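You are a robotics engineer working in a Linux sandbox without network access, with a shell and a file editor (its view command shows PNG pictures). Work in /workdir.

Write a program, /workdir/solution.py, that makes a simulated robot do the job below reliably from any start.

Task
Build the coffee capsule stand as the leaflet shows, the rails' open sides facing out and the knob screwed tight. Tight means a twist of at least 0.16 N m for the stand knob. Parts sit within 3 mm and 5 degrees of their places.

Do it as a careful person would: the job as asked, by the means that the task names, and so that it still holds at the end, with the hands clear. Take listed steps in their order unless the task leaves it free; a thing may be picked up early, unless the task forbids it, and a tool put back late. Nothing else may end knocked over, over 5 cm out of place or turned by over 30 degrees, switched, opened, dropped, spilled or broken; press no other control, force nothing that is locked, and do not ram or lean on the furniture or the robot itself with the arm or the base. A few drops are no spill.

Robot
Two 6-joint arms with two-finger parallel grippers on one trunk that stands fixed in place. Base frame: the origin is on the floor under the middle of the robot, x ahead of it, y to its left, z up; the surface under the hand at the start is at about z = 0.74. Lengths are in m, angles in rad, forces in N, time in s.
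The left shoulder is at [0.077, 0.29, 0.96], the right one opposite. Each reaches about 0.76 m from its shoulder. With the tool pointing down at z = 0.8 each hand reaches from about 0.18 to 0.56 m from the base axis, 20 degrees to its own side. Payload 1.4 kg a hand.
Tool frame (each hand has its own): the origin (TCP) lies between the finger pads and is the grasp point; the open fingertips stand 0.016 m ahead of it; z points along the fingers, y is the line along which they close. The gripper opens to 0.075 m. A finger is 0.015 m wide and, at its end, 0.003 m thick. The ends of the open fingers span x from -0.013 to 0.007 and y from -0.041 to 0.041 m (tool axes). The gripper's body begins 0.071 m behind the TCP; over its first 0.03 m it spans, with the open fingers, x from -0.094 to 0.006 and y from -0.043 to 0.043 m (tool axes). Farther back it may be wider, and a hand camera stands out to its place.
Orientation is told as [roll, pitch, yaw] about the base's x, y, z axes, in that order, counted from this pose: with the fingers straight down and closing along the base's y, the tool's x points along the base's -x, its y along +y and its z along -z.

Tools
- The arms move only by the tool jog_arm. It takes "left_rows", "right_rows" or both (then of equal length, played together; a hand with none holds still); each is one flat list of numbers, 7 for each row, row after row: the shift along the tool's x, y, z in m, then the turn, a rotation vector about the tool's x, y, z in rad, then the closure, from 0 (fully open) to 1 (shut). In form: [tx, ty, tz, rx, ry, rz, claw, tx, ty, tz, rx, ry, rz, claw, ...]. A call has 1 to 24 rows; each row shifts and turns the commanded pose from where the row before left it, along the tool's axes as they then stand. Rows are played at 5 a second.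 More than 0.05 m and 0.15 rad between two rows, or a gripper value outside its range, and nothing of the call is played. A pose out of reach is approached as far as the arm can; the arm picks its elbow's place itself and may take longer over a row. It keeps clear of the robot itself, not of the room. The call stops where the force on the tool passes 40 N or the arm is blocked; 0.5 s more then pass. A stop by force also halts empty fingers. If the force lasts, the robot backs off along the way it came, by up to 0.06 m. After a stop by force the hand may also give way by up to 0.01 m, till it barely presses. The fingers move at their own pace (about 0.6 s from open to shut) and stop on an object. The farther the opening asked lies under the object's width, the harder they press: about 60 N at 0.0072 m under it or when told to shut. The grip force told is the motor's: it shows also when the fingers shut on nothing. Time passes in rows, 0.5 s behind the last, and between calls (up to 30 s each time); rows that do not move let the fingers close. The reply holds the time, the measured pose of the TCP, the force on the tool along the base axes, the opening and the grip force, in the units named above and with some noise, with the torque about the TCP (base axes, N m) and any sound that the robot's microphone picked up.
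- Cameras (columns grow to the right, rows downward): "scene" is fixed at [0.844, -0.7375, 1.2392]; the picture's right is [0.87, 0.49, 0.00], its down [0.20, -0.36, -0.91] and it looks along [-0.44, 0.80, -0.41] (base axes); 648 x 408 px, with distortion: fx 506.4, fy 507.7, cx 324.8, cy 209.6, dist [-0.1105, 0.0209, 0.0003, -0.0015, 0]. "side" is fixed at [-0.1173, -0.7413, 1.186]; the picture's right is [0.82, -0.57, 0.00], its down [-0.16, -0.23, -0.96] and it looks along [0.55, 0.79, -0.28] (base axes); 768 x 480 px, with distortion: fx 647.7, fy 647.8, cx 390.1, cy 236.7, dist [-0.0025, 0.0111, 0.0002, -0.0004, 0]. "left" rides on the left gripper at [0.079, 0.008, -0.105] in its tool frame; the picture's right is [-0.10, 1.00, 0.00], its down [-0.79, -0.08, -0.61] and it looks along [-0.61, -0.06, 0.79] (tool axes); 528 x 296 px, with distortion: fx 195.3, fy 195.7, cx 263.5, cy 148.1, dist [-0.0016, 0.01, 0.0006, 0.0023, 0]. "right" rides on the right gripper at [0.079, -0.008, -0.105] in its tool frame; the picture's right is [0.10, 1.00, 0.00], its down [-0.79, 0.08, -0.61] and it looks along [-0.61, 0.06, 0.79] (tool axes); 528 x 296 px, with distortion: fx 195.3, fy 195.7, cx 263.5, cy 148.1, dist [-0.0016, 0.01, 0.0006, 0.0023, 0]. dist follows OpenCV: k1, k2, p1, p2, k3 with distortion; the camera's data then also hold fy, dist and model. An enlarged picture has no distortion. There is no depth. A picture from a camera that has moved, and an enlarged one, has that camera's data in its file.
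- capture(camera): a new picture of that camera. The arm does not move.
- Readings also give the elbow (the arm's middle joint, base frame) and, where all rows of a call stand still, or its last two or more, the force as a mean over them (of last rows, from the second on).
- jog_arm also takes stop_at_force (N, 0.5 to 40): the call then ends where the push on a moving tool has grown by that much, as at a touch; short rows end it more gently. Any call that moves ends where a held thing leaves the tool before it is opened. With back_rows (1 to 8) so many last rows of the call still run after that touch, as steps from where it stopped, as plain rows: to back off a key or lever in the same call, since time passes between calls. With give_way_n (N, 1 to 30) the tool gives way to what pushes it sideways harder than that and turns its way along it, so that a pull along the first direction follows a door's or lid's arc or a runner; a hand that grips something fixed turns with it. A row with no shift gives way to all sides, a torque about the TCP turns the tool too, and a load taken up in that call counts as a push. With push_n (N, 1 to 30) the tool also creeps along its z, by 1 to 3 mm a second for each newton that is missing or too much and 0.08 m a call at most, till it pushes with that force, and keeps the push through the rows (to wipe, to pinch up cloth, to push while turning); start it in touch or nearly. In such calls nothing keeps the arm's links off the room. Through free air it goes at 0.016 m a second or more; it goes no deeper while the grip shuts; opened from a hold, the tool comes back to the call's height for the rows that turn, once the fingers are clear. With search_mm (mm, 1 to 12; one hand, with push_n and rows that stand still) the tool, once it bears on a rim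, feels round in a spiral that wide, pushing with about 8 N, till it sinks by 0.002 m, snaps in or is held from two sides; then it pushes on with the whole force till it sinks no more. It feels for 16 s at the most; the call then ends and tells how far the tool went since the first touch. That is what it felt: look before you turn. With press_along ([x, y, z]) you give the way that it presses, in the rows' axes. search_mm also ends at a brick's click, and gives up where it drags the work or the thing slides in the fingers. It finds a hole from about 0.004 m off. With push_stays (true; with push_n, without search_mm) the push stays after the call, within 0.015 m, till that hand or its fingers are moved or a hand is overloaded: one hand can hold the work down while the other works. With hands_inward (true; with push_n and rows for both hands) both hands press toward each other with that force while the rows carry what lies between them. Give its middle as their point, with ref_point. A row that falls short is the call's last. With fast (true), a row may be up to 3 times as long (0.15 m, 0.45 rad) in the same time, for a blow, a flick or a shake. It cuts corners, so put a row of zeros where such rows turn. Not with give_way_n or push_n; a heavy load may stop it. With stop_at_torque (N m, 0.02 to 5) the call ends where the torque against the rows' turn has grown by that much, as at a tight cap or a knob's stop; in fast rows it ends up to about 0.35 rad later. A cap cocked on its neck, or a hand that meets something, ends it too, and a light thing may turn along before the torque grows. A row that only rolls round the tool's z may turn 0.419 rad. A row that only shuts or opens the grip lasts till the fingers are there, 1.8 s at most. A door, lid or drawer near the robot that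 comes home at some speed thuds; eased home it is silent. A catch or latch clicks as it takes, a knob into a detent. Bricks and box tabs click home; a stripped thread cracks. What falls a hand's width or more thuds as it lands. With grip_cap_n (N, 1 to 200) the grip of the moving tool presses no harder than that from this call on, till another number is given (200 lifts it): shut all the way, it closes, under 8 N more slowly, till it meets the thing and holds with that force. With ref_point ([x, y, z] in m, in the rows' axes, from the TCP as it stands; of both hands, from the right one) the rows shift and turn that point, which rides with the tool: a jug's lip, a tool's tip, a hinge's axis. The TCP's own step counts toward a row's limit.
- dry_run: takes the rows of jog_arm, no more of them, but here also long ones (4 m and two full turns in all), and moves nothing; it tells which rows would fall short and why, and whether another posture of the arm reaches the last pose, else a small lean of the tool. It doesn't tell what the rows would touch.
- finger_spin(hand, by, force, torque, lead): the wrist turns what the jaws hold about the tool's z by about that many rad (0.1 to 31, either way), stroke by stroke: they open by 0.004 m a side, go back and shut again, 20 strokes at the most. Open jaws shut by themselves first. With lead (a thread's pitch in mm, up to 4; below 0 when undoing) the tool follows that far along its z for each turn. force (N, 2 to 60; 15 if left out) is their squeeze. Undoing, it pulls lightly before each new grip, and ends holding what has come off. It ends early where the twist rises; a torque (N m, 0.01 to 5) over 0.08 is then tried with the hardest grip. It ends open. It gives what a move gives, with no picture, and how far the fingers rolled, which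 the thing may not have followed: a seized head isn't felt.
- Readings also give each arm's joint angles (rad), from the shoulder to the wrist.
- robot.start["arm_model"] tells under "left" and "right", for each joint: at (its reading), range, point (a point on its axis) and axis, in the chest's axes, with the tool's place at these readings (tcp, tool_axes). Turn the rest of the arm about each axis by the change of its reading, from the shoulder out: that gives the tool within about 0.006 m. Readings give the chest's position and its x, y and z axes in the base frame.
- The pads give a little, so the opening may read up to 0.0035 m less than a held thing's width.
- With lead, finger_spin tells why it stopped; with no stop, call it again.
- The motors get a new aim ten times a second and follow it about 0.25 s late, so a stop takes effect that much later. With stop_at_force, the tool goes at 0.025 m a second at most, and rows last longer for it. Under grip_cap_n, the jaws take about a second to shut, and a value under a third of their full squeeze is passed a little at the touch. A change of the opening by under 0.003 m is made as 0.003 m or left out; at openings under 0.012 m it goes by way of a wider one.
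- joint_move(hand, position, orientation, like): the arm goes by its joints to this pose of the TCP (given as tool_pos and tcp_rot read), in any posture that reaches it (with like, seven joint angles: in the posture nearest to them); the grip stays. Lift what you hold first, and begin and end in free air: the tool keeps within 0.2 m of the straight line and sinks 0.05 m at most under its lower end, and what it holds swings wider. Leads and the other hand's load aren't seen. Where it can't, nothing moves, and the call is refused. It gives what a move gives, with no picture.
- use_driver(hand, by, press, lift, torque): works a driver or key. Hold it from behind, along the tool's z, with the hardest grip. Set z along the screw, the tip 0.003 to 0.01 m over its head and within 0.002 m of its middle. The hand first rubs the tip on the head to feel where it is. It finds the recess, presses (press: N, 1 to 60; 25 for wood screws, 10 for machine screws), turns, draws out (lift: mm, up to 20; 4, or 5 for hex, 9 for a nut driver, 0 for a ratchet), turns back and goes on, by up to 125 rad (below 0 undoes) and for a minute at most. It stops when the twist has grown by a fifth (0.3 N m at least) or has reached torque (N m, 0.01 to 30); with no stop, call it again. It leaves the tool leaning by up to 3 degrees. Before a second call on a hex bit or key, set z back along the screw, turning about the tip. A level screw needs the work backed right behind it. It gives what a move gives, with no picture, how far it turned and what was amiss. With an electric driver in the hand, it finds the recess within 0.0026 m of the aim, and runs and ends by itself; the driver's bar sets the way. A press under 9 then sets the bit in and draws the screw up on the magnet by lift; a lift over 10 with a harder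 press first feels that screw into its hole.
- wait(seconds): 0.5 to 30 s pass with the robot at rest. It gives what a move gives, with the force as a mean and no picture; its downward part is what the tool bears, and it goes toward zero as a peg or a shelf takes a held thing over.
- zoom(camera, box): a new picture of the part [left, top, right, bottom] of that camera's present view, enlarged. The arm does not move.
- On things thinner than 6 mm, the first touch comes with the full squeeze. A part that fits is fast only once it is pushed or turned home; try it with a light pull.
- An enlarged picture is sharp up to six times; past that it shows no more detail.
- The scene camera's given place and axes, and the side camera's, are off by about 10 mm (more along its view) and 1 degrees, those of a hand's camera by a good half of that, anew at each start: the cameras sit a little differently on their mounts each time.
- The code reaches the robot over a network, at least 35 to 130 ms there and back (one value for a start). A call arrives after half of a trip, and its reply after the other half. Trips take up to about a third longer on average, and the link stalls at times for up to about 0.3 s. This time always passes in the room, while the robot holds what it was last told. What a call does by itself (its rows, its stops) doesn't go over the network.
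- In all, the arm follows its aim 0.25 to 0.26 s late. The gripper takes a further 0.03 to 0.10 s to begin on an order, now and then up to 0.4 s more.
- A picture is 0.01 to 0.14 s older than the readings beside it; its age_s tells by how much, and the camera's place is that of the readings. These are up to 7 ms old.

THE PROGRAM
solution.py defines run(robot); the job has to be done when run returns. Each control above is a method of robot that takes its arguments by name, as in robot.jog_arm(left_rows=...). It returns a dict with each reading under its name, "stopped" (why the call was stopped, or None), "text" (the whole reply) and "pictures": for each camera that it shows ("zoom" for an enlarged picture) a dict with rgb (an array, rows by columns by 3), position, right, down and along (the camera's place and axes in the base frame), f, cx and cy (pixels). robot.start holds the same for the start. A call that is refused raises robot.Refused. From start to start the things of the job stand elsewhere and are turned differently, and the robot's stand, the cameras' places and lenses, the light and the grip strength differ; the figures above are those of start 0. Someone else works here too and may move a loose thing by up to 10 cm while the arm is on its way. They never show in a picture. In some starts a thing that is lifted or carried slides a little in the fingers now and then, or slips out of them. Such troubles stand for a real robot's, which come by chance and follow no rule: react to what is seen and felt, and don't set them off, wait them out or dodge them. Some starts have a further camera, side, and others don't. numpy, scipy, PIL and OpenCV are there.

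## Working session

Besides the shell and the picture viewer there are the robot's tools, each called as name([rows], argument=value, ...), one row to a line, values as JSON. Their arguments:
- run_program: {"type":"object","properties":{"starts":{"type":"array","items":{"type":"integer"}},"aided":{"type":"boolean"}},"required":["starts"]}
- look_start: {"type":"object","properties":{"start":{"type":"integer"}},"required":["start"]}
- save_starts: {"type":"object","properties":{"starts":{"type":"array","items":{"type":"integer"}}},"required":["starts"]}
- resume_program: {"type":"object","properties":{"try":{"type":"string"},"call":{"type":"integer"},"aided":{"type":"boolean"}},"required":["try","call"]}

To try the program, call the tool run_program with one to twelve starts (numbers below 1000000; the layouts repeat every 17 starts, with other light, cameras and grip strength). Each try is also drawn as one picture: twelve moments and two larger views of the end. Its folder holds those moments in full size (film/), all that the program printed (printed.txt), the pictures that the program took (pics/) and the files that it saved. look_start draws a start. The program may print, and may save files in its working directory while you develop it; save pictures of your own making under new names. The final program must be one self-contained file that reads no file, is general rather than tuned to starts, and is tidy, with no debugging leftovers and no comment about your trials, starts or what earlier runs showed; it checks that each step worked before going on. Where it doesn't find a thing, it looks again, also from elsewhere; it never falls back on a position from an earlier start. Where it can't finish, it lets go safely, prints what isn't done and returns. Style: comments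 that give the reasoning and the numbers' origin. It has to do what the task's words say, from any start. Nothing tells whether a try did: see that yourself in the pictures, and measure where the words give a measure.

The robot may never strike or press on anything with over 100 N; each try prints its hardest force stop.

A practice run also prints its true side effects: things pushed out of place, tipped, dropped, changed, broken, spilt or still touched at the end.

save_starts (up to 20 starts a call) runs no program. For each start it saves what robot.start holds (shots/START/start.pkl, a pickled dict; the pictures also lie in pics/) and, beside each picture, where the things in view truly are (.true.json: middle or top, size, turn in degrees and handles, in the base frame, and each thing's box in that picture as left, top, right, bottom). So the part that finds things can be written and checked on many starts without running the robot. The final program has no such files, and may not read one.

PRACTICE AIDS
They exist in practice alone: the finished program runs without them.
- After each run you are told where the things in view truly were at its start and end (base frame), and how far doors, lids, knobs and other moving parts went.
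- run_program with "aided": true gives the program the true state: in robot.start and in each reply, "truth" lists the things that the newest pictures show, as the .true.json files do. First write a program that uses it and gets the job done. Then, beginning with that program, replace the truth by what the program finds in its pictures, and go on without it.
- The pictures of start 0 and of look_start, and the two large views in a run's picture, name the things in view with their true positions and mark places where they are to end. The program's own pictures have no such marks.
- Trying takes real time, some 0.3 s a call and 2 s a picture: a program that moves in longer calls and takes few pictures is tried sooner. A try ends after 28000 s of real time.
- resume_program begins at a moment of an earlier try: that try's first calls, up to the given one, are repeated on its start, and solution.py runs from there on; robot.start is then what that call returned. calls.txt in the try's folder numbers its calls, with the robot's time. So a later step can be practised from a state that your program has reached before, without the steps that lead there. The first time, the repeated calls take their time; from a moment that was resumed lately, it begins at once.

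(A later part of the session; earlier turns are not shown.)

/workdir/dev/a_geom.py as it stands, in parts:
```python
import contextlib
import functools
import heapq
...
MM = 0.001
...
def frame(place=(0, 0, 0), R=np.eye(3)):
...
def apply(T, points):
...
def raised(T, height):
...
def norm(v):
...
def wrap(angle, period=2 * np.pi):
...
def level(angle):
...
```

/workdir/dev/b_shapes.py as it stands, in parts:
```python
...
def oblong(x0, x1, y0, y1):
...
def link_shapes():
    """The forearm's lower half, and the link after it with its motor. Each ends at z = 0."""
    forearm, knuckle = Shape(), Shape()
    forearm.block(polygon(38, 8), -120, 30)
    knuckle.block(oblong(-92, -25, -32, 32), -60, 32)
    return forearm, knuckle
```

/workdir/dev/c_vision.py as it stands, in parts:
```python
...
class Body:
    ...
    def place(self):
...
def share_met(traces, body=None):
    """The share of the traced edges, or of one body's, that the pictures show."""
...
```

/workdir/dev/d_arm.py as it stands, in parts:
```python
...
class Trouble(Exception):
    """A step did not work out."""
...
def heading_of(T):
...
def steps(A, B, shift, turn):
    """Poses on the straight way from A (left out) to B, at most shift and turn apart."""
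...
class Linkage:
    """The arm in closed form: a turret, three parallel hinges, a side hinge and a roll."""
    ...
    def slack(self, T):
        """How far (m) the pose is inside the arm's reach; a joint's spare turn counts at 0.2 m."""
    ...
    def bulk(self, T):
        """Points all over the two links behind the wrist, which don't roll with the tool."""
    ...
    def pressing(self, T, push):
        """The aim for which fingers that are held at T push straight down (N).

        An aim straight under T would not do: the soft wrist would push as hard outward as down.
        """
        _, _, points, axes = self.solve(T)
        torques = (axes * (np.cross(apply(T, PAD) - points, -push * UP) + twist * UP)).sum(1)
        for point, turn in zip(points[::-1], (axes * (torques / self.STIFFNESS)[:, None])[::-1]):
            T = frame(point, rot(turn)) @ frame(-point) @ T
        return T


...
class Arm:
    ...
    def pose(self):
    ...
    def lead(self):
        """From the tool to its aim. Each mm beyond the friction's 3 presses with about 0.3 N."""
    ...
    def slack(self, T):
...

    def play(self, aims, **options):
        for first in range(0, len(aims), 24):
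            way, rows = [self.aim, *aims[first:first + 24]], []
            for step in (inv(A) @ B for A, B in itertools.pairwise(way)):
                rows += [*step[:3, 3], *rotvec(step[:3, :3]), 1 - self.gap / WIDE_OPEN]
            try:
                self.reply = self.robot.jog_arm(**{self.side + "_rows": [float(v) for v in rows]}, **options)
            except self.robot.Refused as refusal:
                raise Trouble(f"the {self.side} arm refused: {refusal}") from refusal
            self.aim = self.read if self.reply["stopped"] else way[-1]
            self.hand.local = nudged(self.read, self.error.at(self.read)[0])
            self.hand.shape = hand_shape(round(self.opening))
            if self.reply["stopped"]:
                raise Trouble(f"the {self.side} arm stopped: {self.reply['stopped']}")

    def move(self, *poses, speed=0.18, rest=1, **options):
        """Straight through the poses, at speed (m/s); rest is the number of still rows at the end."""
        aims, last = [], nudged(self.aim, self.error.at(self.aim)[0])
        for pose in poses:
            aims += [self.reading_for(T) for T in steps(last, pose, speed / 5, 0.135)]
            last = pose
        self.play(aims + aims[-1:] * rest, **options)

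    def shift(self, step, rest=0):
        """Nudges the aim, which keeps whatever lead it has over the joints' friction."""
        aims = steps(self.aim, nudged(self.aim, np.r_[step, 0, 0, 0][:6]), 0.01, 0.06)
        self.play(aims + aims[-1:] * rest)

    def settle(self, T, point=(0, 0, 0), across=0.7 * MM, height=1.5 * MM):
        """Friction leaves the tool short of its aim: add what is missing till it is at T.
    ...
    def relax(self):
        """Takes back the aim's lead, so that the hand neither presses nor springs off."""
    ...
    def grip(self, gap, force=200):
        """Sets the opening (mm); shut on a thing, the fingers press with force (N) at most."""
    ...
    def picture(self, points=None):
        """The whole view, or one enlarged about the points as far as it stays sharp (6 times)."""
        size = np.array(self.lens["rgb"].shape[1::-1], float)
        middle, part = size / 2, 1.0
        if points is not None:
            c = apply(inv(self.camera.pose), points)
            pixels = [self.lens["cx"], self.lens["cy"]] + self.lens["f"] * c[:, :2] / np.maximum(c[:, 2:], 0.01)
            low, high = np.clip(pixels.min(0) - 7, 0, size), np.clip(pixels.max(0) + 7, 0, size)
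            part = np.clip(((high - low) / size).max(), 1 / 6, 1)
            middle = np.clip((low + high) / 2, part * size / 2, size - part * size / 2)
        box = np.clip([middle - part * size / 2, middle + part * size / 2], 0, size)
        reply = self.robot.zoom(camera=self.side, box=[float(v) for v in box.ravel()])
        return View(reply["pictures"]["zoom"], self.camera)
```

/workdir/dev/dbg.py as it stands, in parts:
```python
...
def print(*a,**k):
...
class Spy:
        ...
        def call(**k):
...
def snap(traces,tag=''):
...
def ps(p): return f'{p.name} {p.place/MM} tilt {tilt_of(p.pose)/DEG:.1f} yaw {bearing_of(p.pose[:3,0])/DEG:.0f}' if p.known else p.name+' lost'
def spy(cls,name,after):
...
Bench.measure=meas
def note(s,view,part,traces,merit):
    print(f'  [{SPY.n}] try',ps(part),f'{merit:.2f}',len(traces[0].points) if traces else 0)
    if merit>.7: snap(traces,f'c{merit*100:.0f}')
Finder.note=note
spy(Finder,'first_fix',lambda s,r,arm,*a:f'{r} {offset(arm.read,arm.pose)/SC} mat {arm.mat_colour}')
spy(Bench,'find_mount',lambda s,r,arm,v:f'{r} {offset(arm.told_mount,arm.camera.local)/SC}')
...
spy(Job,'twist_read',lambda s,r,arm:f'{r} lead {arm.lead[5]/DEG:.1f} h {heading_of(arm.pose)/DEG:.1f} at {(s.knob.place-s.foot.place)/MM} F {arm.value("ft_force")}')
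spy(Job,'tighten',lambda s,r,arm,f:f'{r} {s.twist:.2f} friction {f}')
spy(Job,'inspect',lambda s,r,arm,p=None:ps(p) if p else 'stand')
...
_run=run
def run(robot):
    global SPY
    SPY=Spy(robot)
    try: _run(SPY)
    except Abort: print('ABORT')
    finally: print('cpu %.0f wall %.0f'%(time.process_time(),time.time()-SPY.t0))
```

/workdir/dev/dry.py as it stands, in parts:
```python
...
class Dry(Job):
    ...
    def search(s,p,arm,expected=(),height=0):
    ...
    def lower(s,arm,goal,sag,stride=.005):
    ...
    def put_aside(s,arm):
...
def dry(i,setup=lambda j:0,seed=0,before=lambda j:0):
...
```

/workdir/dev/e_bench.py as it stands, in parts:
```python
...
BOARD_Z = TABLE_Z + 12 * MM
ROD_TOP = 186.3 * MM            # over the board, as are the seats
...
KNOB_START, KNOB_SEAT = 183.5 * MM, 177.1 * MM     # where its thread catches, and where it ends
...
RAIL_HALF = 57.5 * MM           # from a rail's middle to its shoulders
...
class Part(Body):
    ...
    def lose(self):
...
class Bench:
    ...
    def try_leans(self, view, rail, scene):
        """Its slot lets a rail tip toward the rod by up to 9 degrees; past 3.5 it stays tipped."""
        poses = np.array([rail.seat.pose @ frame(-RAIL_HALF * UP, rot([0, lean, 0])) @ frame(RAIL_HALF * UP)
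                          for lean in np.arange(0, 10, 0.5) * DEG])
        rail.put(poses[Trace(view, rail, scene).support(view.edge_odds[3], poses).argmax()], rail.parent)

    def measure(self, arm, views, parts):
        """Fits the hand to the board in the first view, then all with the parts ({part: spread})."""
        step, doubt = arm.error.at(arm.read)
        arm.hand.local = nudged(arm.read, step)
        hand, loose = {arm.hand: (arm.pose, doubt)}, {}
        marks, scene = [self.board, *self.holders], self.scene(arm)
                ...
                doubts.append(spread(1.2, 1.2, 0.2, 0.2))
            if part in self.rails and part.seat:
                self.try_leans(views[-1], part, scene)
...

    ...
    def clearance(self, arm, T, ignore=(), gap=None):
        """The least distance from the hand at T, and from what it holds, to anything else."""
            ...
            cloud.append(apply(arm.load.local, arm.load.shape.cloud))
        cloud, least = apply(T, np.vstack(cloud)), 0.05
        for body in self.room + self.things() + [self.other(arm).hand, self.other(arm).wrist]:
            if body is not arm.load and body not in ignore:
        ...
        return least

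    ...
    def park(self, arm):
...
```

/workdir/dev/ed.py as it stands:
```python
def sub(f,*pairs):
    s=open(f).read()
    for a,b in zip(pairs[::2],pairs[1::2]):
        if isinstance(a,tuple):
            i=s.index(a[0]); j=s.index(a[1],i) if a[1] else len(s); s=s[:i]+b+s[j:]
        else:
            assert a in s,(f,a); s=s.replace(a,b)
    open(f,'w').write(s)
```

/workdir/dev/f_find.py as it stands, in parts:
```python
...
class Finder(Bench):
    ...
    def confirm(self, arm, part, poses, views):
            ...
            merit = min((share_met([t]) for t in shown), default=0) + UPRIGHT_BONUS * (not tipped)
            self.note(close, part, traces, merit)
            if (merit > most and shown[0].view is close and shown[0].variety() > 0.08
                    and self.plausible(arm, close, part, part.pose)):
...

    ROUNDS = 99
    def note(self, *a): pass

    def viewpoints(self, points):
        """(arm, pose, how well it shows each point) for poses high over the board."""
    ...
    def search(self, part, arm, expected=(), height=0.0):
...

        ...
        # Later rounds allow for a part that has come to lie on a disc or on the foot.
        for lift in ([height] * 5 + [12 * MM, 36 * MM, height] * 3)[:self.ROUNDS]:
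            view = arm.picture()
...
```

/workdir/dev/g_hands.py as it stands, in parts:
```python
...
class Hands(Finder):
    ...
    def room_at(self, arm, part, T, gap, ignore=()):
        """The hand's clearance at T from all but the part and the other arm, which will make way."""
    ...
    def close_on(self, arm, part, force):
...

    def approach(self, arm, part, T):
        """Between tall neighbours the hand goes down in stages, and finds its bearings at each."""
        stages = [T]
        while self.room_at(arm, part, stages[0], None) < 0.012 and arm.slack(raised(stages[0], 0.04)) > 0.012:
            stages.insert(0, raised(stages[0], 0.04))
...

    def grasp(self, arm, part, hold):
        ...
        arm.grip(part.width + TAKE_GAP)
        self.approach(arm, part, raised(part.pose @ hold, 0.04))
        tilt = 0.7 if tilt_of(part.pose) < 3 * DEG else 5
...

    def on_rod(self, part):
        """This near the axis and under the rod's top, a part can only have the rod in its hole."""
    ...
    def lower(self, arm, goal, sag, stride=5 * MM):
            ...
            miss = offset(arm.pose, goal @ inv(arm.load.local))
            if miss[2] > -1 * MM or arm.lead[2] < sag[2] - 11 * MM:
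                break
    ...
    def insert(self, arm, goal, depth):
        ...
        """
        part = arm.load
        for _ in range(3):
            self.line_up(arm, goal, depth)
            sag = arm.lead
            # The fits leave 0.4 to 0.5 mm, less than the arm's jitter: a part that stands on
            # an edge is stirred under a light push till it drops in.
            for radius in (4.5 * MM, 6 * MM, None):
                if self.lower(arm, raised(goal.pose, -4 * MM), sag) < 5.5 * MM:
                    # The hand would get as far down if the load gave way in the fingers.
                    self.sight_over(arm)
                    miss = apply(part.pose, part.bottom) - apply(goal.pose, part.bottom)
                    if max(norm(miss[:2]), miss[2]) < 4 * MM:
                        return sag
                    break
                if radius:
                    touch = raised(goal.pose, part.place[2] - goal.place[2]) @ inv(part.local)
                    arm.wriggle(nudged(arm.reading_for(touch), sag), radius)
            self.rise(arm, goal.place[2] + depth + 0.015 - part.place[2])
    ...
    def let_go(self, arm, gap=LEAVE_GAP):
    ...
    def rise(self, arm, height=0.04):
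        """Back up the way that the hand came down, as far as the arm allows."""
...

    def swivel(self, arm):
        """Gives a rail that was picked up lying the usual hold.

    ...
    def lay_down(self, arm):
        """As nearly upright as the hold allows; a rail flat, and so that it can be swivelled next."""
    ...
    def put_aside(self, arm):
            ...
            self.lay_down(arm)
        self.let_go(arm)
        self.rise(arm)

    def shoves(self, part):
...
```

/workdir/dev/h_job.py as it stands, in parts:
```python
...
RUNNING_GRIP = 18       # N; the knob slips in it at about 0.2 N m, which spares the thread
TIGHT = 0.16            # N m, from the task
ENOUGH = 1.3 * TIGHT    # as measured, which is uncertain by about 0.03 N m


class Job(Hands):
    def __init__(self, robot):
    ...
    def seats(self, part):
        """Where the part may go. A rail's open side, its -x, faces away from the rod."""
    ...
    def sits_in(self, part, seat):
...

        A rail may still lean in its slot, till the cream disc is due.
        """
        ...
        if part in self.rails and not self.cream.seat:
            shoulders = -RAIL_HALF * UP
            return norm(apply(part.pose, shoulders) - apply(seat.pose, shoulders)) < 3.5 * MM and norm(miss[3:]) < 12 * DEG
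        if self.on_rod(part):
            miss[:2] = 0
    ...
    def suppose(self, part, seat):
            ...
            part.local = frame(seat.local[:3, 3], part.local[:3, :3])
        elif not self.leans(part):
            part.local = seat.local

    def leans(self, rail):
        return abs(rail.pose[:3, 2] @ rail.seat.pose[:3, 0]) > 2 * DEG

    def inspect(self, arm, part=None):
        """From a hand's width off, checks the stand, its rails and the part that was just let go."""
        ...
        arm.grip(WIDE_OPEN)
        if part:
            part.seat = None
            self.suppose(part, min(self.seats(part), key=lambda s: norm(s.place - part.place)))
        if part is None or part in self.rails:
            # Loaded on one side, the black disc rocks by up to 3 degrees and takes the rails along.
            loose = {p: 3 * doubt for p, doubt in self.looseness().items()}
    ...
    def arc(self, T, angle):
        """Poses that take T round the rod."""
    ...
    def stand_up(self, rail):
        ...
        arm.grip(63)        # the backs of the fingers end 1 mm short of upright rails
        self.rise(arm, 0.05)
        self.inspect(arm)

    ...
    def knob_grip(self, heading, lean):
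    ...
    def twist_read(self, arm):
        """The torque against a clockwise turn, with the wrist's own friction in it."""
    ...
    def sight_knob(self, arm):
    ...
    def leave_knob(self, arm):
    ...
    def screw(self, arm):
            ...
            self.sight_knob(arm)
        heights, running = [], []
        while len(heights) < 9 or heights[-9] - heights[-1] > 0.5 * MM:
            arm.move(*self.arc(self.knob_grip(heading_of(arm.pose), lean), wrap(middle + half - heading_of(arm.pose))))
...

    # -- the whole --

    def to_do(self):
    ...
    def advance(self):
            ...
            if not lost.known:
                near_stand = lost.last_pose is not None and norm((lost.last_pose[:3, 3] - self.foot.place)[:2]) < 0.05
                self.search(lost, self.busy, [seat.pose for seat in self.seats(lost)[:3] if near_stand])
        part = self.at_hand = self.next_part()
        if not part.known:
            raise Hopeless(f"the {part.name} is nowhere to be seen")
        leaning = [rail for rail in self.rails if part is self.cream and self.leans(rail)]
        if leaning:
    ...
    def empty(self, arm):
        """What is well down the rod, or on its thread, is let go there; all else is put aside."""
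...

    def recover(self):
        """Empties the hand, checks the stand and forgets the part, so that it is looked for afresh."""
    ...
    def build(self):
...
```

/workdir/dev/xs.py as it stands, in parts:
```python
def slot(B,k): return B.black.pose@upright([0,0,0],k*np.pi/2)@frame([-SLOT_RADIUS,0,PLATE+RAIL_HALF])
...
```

```bash
cd /workdir/dev && python3 - <<'E'
from ed import sub
sub('b_shapes.py','oblong(-92, -25, -32, 32)','oblong(-95, -25, -32, 32)')
sub('e_bench.py',
'''        cloud, least = apply(T, np.vstack(cloud)), 0.05
''','''        cloud, least = np.vstack([apply(T, np.vstack(cloud)), arm.linkage.bulk(T)]), 0.05
''',
'''        """Its slot lets a rail tip toward the rod by up to 9 degrees; past 3.5 it stays tipped."""''',
'''        """Its slot lets a rail tip by up to 10 degrees, and it may stay so, mostly toward the rod."""''',
'np.arange(0, 10, 0.5) * DEG','np.arange(-11, 10, 0.5) * DEG',
'if part in self.rails and part.seat:','if part in self.rails and part.seat and not self.cream.seat:')
sub('g_hands.py',
'''    def approach(self, arm, part, T):''','''    def approach(self, arm, T):''',
'self.room_at(arm, part, stages[0], None)','self.room_at(arm, None, stages[0], None)',
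'self.approach(arm, part, ','self.approach(arm, ',
'''arm.lead[2] < sag[2] - 11 * MM''','''arm.lead[2] < min(sag[2], 5 * MM) - 11 * MM''',
'''    def swivel(self, arm):
''','''    def withdraw(self, arm):
        """Takes the empty fingers clear, straight up and back: a step to the side could topple a rail."""
        self.rise(arm)
        start, back = arm.pose, -level(heading_of(arm.pose))
        best, least = None, self.clearance(arm, start)
        most = least
        for way in sorted((a * UP + b * back for a in (0, 0.015, 0.03) for b in (0, 0.015, 0.03)), key=norm)[1:]:
            poses = steps(start, frame(way) @ start, 0.01, 1)
            if most < 0.018 and arm.slack(poses[-1]) > 0.003:
                rooms = [self.clearance(arm, T) for T in poses]
                if rooms[-1] > most and min(rooms) > least - 1 * MM:
                    best, most = poses[-1], rooms[-1]
        if best is not None:
            arm.move(best, speed=0.05)

    def swivel(self, arm):
''',
'''        self.let_go(arm)
        self.rise(arm)
''','''        self.let_go(arm)
        self.withdraw(arm)
''')
sub('h_job.py',
'''                self.let_go(arm)
                self.rise(arm)
''','''                self.let_go(arm)
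                self.withdraw(arm)
''',
'''            self.let_go(arm)
        self.rise(arm)
        self.inspect(arm, part)''','''            self.let_go(arm)
        self.withdraw(arm)
        self.inspect(arm, part)''',
'''        self.rise(arm, 0.05)
        self.inspect(arm)''','''        self.withdraw(arm)
        self.inspect(arm)''',
'''        if part:
            part.lose()
            arm.load = None
        self.rise(arm)
''','''            self.withdraw(arm)
        if part:
            part.lose()
            arm.load = None
        self.withdraw(arm)
''',
'''            shoulders = -RAIL_HALF * UP
            return norm(apply(part.pose, shoulders) - apply(seat.pose, shoulders)) < 3.5 * MM and norm(miss[3:]) < 12 * DEG
''','''            shoulders = apply(part.pose, -RAIL_HALF * UP) - apply(seat.pose, -RAIL_HALF * UP)
            return norm(shoulders) < 3.5 * MM and norm(miss[3:]) < 12 * DEG and inward_lean(part, seat) > -4 * DEG
''',
'A rail may still lean in its slot, till','A rail may still lean toward the rod, till',
'''        elif not self.leans(part):
            part.local = seat.local

    def leans(self, rail):
        return abs(rail.pose[:3, 2] @ rail.seat.pose[:3, 0]) > 2 * DEG
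''','''        elif abs(inward_lean(part, seat)) < UPRIGHT:
            part.local = seat.local
''',
'if part is self.cream and self.leans(rail)]','if part is self.cream and inward_lean(rail, rail.seat) > UPRIGHT]',
('''ENOUGH = 1.3''','class Job'),'''ENOUGH = 1.4 * TIGHT    # as measured, which is uncertain by about 0.03 N m
UPRIGHT = 2 * DEG       # a rail that leans less than this drops back on its shoulders


def inward_lean(rail, slot):
    return np.arcsin(rail.pose[:3, 2] @ slot.pose[:3, 0])


''',
('''        heights, running = [], []
''','''    # -- the whole --'''),'''        heights, running, seated = [], [], False
        while len(heights) < 14 or heights[-14] - heights[-1] > 0.7 * MM:
            # Toward the stroke's ends the stretched arm's friction swamps the twist, so the
            # tightening is done in the middle.
            start = middle + (15 * DEG if seated else half)
            arm.move(*self.arc(self.knob_grip(heading_of(arm.pose), lean), wrap(start - heading_of(arm.pose))))
            self.sight_knob(arm)
            heights.append(self.knob.local[2, 3])
            arm.settle(self.knob_grip(start, lean), across=1 * MM)
            self.close_on(arm, self.knob, RUNNING_GRIP)
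            if seated:
                self.twist, seated = self.tighten(arm, np.clip(np.median(running), 0.05, 0.1)), False
            else:
                way = self.arc(self.knob_grip(start, lean), -2 * half)
                seated = self.run_down(arm, way, heights[-1] < KNOB_SEAT + 1.2 * MM, running)
            self.leave_knob(arm)
            if self.twist > ENOUGH:
                self.withdraw(arm)
                return self.inspect(arm, self.knob)
        raise Trouble("the knob does not run down its thread")

    def run_down(self, arm, way, near_seat, running):
        """One stroke; tells if the knob met its seat. The torques read on the way are added to running.

        Near the seat the stroke goes in pieces, to end soon after the twist has risen.
        """
        for piece in np.array_split(way, min(8, len(way)) if near_seat else 1):
            arm.move(*[arm.linkage.pressing(T, 0.7) for T in piece], rest=2)
            if near_seat and self.twist_read(arm) > 0.14:
                return True
            running.append(self.twist_read(arm))
        return False

    def tighten(self, arm, friction):
        """Winds the soft wrist up a little at a time, to well over the twist asked for. Returns that twist.

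        The hand presses down meanwhile, or the foot would turn on the mat at about 0.3 N m.
        friction is what the torque read while the knob ran free. One reading scatters by
        0.06 N m, so the mean of four counts.
        """
        arm.relax()
        arm.grip(0, 55)
        T, twists, most, wanted = arm.pose, [0.0] * 4, 0.0, 1.75 * TIGHT
        last_heading = heading_of(T) - 40 * DEG
        while len(twists) < 36 and most < wanted and wrap(heading_of(T) - last_heading) > 0:
            T = self.arc(T, -np.clip(wanted + 0.08 - twists[-1], 0, 0.36) / Linkage.STIFFNESS[-1])[-1]
            arm.move(arm.linkage.pressing(T, 4), speed=0.04, rest=3)
            twists.append(self.twist_read(arm) - friction)
            most = max(most, np.mean(twists[-4:]))
        arm.relax()
        arm.grip(0, RUNNING_GRIP)
        return most

''',
'heights, running, seated = [], [], False','heights, running, seated = [], [0.0], False',
('''        part = arm.load
        if arm.holding:
            depth''','''    def recover'''),'''        part = arm.load
        depth = {self.ring: 0.015, self.black: 0.015, self.knob: 0.002}.get(part, np.inf)
        if arm.holding and not (self.on_rod(part) and part.place[2] < BOARD_Z + ROD_TOP - depth):
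            for way in (self.put_aside, self.lay_down, self.set_down):
                with contextlib.suppress(Trouble):
                    if arm.holding:
                        way(arm)
                    break
        if arm.holding:
            self.let_go(arm)
        elif arm.load:
            arm.load = part.lose()
        self.withdraw(arm)
        if part:
            part.lose()

''')
E
grep -n "put_aside" *.py | grep -v "^t\|^x"
```

```text
dbg.py:87:spy(Hands,'put_aside',lambda s,r,arm:'.')
dry.py:58:    def put_aside(s,arm):
dry.py:59:        p=arm.load; Job.put_aside(s,arm); t=tilt_of(p.pose)/DEG; s.log.append(f'put{t:.0f}')
g_hands.py:398:    def put_aside(self, arm):
h_job.py:237:        self.put_aside(arm)
h_job.py:395:            for way in (self.put_aside, self.lay_down, self.set_down):
```

```bash
cd /workdir/dev && python3 - <<'E'
from ed import sub
sub('h_job.py',
('''        part = arm.load
        depth = {''','''    def recover'''),'''        part = arm.load
        depth = {self.ring: 0.015, self.black: 0.015, self.knob: 0.002}.get(part, np.inf)
        if arm.holding and not (self.on_rod(part) and part.place[2] < BOARD_Z + ROD_TOP - depth):
            with contextlib.suppress(Trouble):
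                self.put_aside(arm)
            if arm.holding:
                try:
                    self.lay_down(arm)
                except Trouble:
                    self.lower(arm, raised(part.pose, -0.25), arm.lead, 0.01)
        if arm.holding:
            self.let_go(arm)
            self.withdraw(arm)
        if part:
            part.lose()
            arm.load = None
        self.withdraw(arm)

''',
('''                near_stand = lost''','''        part = self.at_hand'''),'''                near_stand = lost.last_pose is not None and norm((lost.last_pose[:3, 3] - self.foot.place)[:2]) < 0.06
                likely = [lost.last_pose, *(seat.pose for seat in self.seats(lost)[:4])]
                self.search(lost, self.busy, likely if near_stand else ())
''')
sub('dbg.py',"f'{r} {s.twist:.2f} friction {f}'","f'{r:.2f} friction {f}'")
E
cd ..; (python3 dev/dry.py 0 1 2 3 4 5 6 7 8 > /tmp/d1 2>&1 &) ; python3 dev/dry.py 9 10 11 12 13 14 15 16 2>&1; sleep 25; cat /tmp/d1
```

```text
Traceback (most recent call last):
  File "/workdir/dev/dry.py", line 86, in <module>
    for i in map(int,sys.argv[1:]): dry(i,seed=i)
                                    ~~~^^^^^^^^^^
  File "/workdir/dev/dry.py", line 81, in dry
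    try: j.build(); [j.park(a) for a in j.arms]; res='ok'
         ~~~~~~~^^
  File "<string>", line 2188, in build
  File "/workdir/dev/dry.py", line 68, in advance
    Job.advance(s)
    ~~~~~~~~~~~^^^
  File "<string>", line 2144, in advance
  File "<string>", line 1947, in mount
  File "/workdir/dev/dry.py", line 45, in start_thread
    try: Job.start_thread(s,arm,goal,depth)
         ~~~~~~~~~~~~~~~~^^^^^^^^^^^^^^^^^^
  File "<string>", line 2034, in start_thread
  File "/workdir/dev/dry.py", line 44, in <lambda>
    s.kz=KNOB_START; P=Linkage.pressing; Linkage.pressing=lambda l,T,p,t=0:P(l,T,max(p,0),t)
                                                                           ~^^^^^^^^^^^^^^^^
TypeError: Linkage.pressing() takes 3 positional arguments but 4 were given
Traceback (most recent call last):
  File "/workdir/dev/dry.py", line 86, in <module>
    for i in map(int,sys.argv[1:]): dry(i,seed=i)
                                    ~~~^^^^^^^^^^
  File "/workdir/dev/dry.py", line 81, in dry
    try: j.build(); [j.park(a) for a in j.arms]; res='ok'
         ~~~~~~~^^
  File "<string>", line 2188, in build
  File "/workdir/dev/dry.py", line 68, in advance
    Job.advance(s)
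    ~~~~~~~~~~~^^^
  File "<string>", line 2144, in advance
  File "<string>", line 1947, in mount
  File "/workdir/dev/dry.py", line 45, in start_thread
    try: Job.start_thread(s,arm,goal,depth)
         ~~~~~~~~~~~~~~~~^^^^^^^^^^^^^^^^^^
  File "<string>", line 2034, in start_thread
  File "/workdir/dev/dry.py", line 44, in <lambda>
    s.kz=KNOB_START; P=Linkage.pressing; Linkage.pressing=lambda l,T,p,t=0:P(l,T,max(p,0),t)
                                                                           ~^^^^^^^^^^^^^^^^
TypeError: Linkage.pressing() takes 3 positional arguments but 4 were given
```

```bash
cd /workdir; sed -i 's/lambda l,T,p,t=0:P(l,T,max(p,0),t)/lambda l,T,p:P(l,T,max(p,0))/' dev/dry.py; cat > dryall <<'E'
#!/bin/bash
cd /workdir; export OMP_NUM_THREADS=1 OPENBLAS_NUM_THREADS=1
python3 dev/dry.py 0 1 2 3 4 5 6 7 8 > /tmp/d1 2>&1 & python3 dev/dry.py 9 10 11 12 13 14 15 16 >/tmp/d2 2>&1; wait; cat /tmp/d1 /tmp/d2 | sed 's/se / /g;s/sl//g'
E
chmod +x dryall; ./dryall
```

```text
Traceback (most recent call last):
  File "/workdir/dev/dry.py", line 86, in <module>
    for i in map(int,sys.argv[1:]): dry(i,seed=i)
                                    ~~~^^^^^^^^^^
  File "/workdir/dev/dry.py", line 81, in dry
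    try: j.build(); [j.park(a) for a in j.arms]; res='ok'
         ~~~~~~~^^
  File "<string>", line 2188, in build
  File "/workdir/dev/dry.py", line 68, in advance
    Job.advance(s)
    ~~~~~~~~~~~^^^
  File "<string>", line 2144, in advance
  File "<string>", line 1947, in mount
  File "/workdir/dev/dry.py", line 45, in start_thread
    try: Job.start_thread(s,arm,goal,depth)
         ~~~~~~~~~~~~~~~~^^^^^^^^^^^^^^^^^^
  File "<string>", line 2034, in start_thread
  File "/workdir/dev/dry.py", line 44, in <lambda>
    s.kz=KNOB_START; P=Linkage.pressing; Linkage.pressing=lambda l,T,p:P(l,T,max(p,0))
                                                                       ~^^^^^^^^^^^^^^
  File "<string>", line 670, in pressing
NameError: name 'twist' is not defined. Did you mean: 'list'?
Traceback (most recent call last):
  File "/workdir/dev/dry.py", line 86, in <module>
    for i in map(int,sys.argv[1:]): dry(i,seed=i)
                                    ~~~^^^^^^^^^^
  File "/workdir/dev/dry.py", line 81, in dry
    try: j.build(); [j.park(a) for a in j.arms]; res='ok'
         ~~~~~~~^^
  File "<string>", line 2188, in build
  File "/workdir/dev/dry.py", line 68, in advance
    Job.advance(s)
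    ~~~~~~~~~~~^^^
  File "<string>", line 2144, in advance
  File "<string>", line 1947, in mount
  File "/workdir/dev/dry.py", line 45, in start_thread
    try: Job.start_thread(s,arm,goal,depth)
         ~~~~~~~~~~~~~~~~^^^^^^^^^^^^^^^^^^
  File "<string>", line 2034, in start_thread
  File "/workdir/dev/dry.py", line 44, in <lambda>
    s.kz=KNOB_START; P=Linkage.pressing; Linkage.pressing=lambda l,T,p:P(l,T,max(p,0))
                                                                       ~^^^^^^^^^^^^^^
  File "<string>", line 670, in pressing
NameError: name 'twist' is not defined. Did you mean: 'list'?
```

```bash
cd /workdir; sed -i 's/(axes \* (np.cross(apply(T, PAD) - points, -push \* UP) + twist \* UP)).sum(1)/(axes * np.cross(apply(T, PAD) - points, -push * UP)).sum(1)/' dev/d_arm.py; grep -n "torques = " dev/d_arm.py; ./dryall
```

```text
102:        torques = (axes * np.cross(apply(T, PAD) - points, -push * UP)).sum(1)
0 ok 267 16s ack 3 move<rise<start_thread<start_thread be:r35 bl:l40 ra:r40Dx4 upr upl cr:l40 kn:l35se
1 ok 265 12s ack 12  be:r35 bl:r40 ra:r25D ra:r40D ra:r30 ra:r40D upr upl cr:l40 kn:l40se
2 ok 269 16s ack 2 move<leave_knob<screw<mount be:l35 bl:r45 ra:r40Dx3 ra:r45D upr upl cr:l45 kn:r40se
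3 ok 268 15s ack 21  be:r35 bl:r45 ra:r35D ra:r40Dx3 upr upl cr:l40 kn:r50se
4 ok 267 13s ack 19  be:r35 bl:r40 ra:r35D ra:r40Dx3 uprx2 cr:l45 kn:r40se
5 ok 284 16s ack 21  be- Gl-15 put25 be:r35 bl:l35 ra:r35D ra:r40Dx3 upr upl cr:l40 kn:r40se
6 ok 267 15s ack 23  be:r35 bl:r40 ra:r35D ra:r40Dx3 uprx2 cr:l45 kn:r40se
7 ok 268 14s ack 4 move<rise<start_thread<start_thread be:l35 bl:l40 ra:r35D ra:r40Dx3 upr upl cr:l40 kn:r40se
8 ok 269 14s ack 4 move<rise<start_thread<start_thread be:r35 bl:l45 ra:r40Dx4 upr upl cr:l50 kn:r40se
9 ok 283 18s ack 21  be- Gl-15 put25 be:r35 bl:l40 ra:r40Dx4 upr upl cr:l40 kn:r40se
10 ok 269 13s ack -6 move<leave_knob<start_thread<start_thread be:r35 bl:l35 ra:r25D ra:r40D ra:r30 ra:r40D upr upl cr:l35 kn:r45se
11 ok 265 17s ack 8  be:l35 bl:l35 ra:l40D ra:r50Dx3 upr upl cr:l40 kn:l40se
12 ok 267 15s ack 3 move<rise<start_thread<start_thread be:l35 bl:l35 ra:r35D ra:r40Dx3 upr upl cr:l40 kn:l35se
13 ok 267 16s ack 20  be:l35 bl:l35 ra:l40D ra:r50Dx3 upr upl cr:l40 kn:l40se
14 ok 267 14s ack 27  be:r35 bl:r40 ra:r35D ra:r40Dx3 upr upl cr:l45 kn:r35se
15 ok 266 15s ack 19  be:l35 bl:l35 ra:r35D ra:r40Dx3 upr upl cr:l40 kn:l45se
16 ok 279 18s ack 20  be- Gr5 put0 be:r35 bl:r40 ra:r40Dx4 upr upl cr:r40 kn:r40se
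```

```bash
cd /workdir/dev && python3 - <<'E'
from ed import sub
sub('a_geom.py','import contextlib\n','''"""Builds the coffee capsule stand: bearing, black disc, four rails, cream disc and knob.

The fits leave about 0.5 mm, while the arms' readings are off by millimetres and degrees. So all
is measured with the hand cameras, by fitting models of the parts to the pictures: the hand
against the board, each part where it lies, and the part in the fingers together with its seat.
Each part is looked at again once it is in. After any mishap the hand is emptied, the stand is
checked, and the part is looked for afresh.

Lengths are in m and angles in rad unless said otherwise; a pose is a 4 x 4 matrix.
"""

import contextlib
''')
sub('f_find.py','''            self.note(close, part, traces, merit)
''','','''    ROUNDS = 99
    def note(self, *a): pass

''','','([height] * 5 + [12 * MM, 36 * MM, height] * 3)[:self.ROUNDS]','[height] * 5 + [12 * MM, 36 * MM, height] * 3')
sub('d_arm.py','''    def play(self, aims, **options):''','''    def call(self, control, **arguments):
        try:
            return control(**arguments)
        except self.robot.Refused as refusal:
            raise Trouble(f"the robot refused: {refusal}") from refusal

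    def play(self, aims, **options):''',
('''            try:
                self.reply = self.robot.jog_arm''','''            self.aim = self.read if'''),
'''            self.reply = self.call(self.robot.jog_arm, **{self.side + "_rows": [float(v) for v in rows]}, **options)
''','self.robot.zoom(camera=self.side,','self.call(self.robot.zoom, camera=self.side,',
'def move(self, *poses, speed=0.18, rest=1, **options):','def move(self, *poses, speed=0.18, rest=1):',
'self.play(aims + aims[-1:] * rest, **options)','self.play(aims + aims[-1:] * rest)')
sub('h_job.py',('''

def run(robot):''',None),'''
    def hands_off(self):
        with contextlib.suppress(Trouble):
            if self.busy.load:
                self.empty(self.busy)
        for arm in self.arms:
            with contextlib.suppress(Trouble):
                self.park(arm)


def run(robot):
    job = Job(robot)
    try:
        job.build()
        print(f"The stand is built; the knob took {job.twist:.2f} N m.")
    except (Trouble, Hopeless) as trouble:
        print(f"Stopped, as {trouble}. Not done: " + ", ".join(p.name for p in job.to_do()))
    job.hands_off()
''')
sub('dbg.py',('def note(s,view','spy(Finder,\'first_fix\''),'''_fit=fit
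def fit(views,bodies,*a):
    tr=_fit(views,bodies,*a)
    if traceback.extract_stack()[-2].name=='confirm' and tr:
        m=min(share_met([t]) for t in tr)
        if m>.65: print(f'  [{SPY.n}] try',ps(bodies[0]),f'{m:.2f}',len(tr)); snap(tr,f'c{m*100:.0f}')
    return tr
''')
E
./mk.sh dbg.py; cd ..; rm -rf runs/016_* runs/012_*/pics runs/013_*/pics; df -h . | tail -1
```

```text
/dev/vda        252G  3.2G   78G   4% /
```

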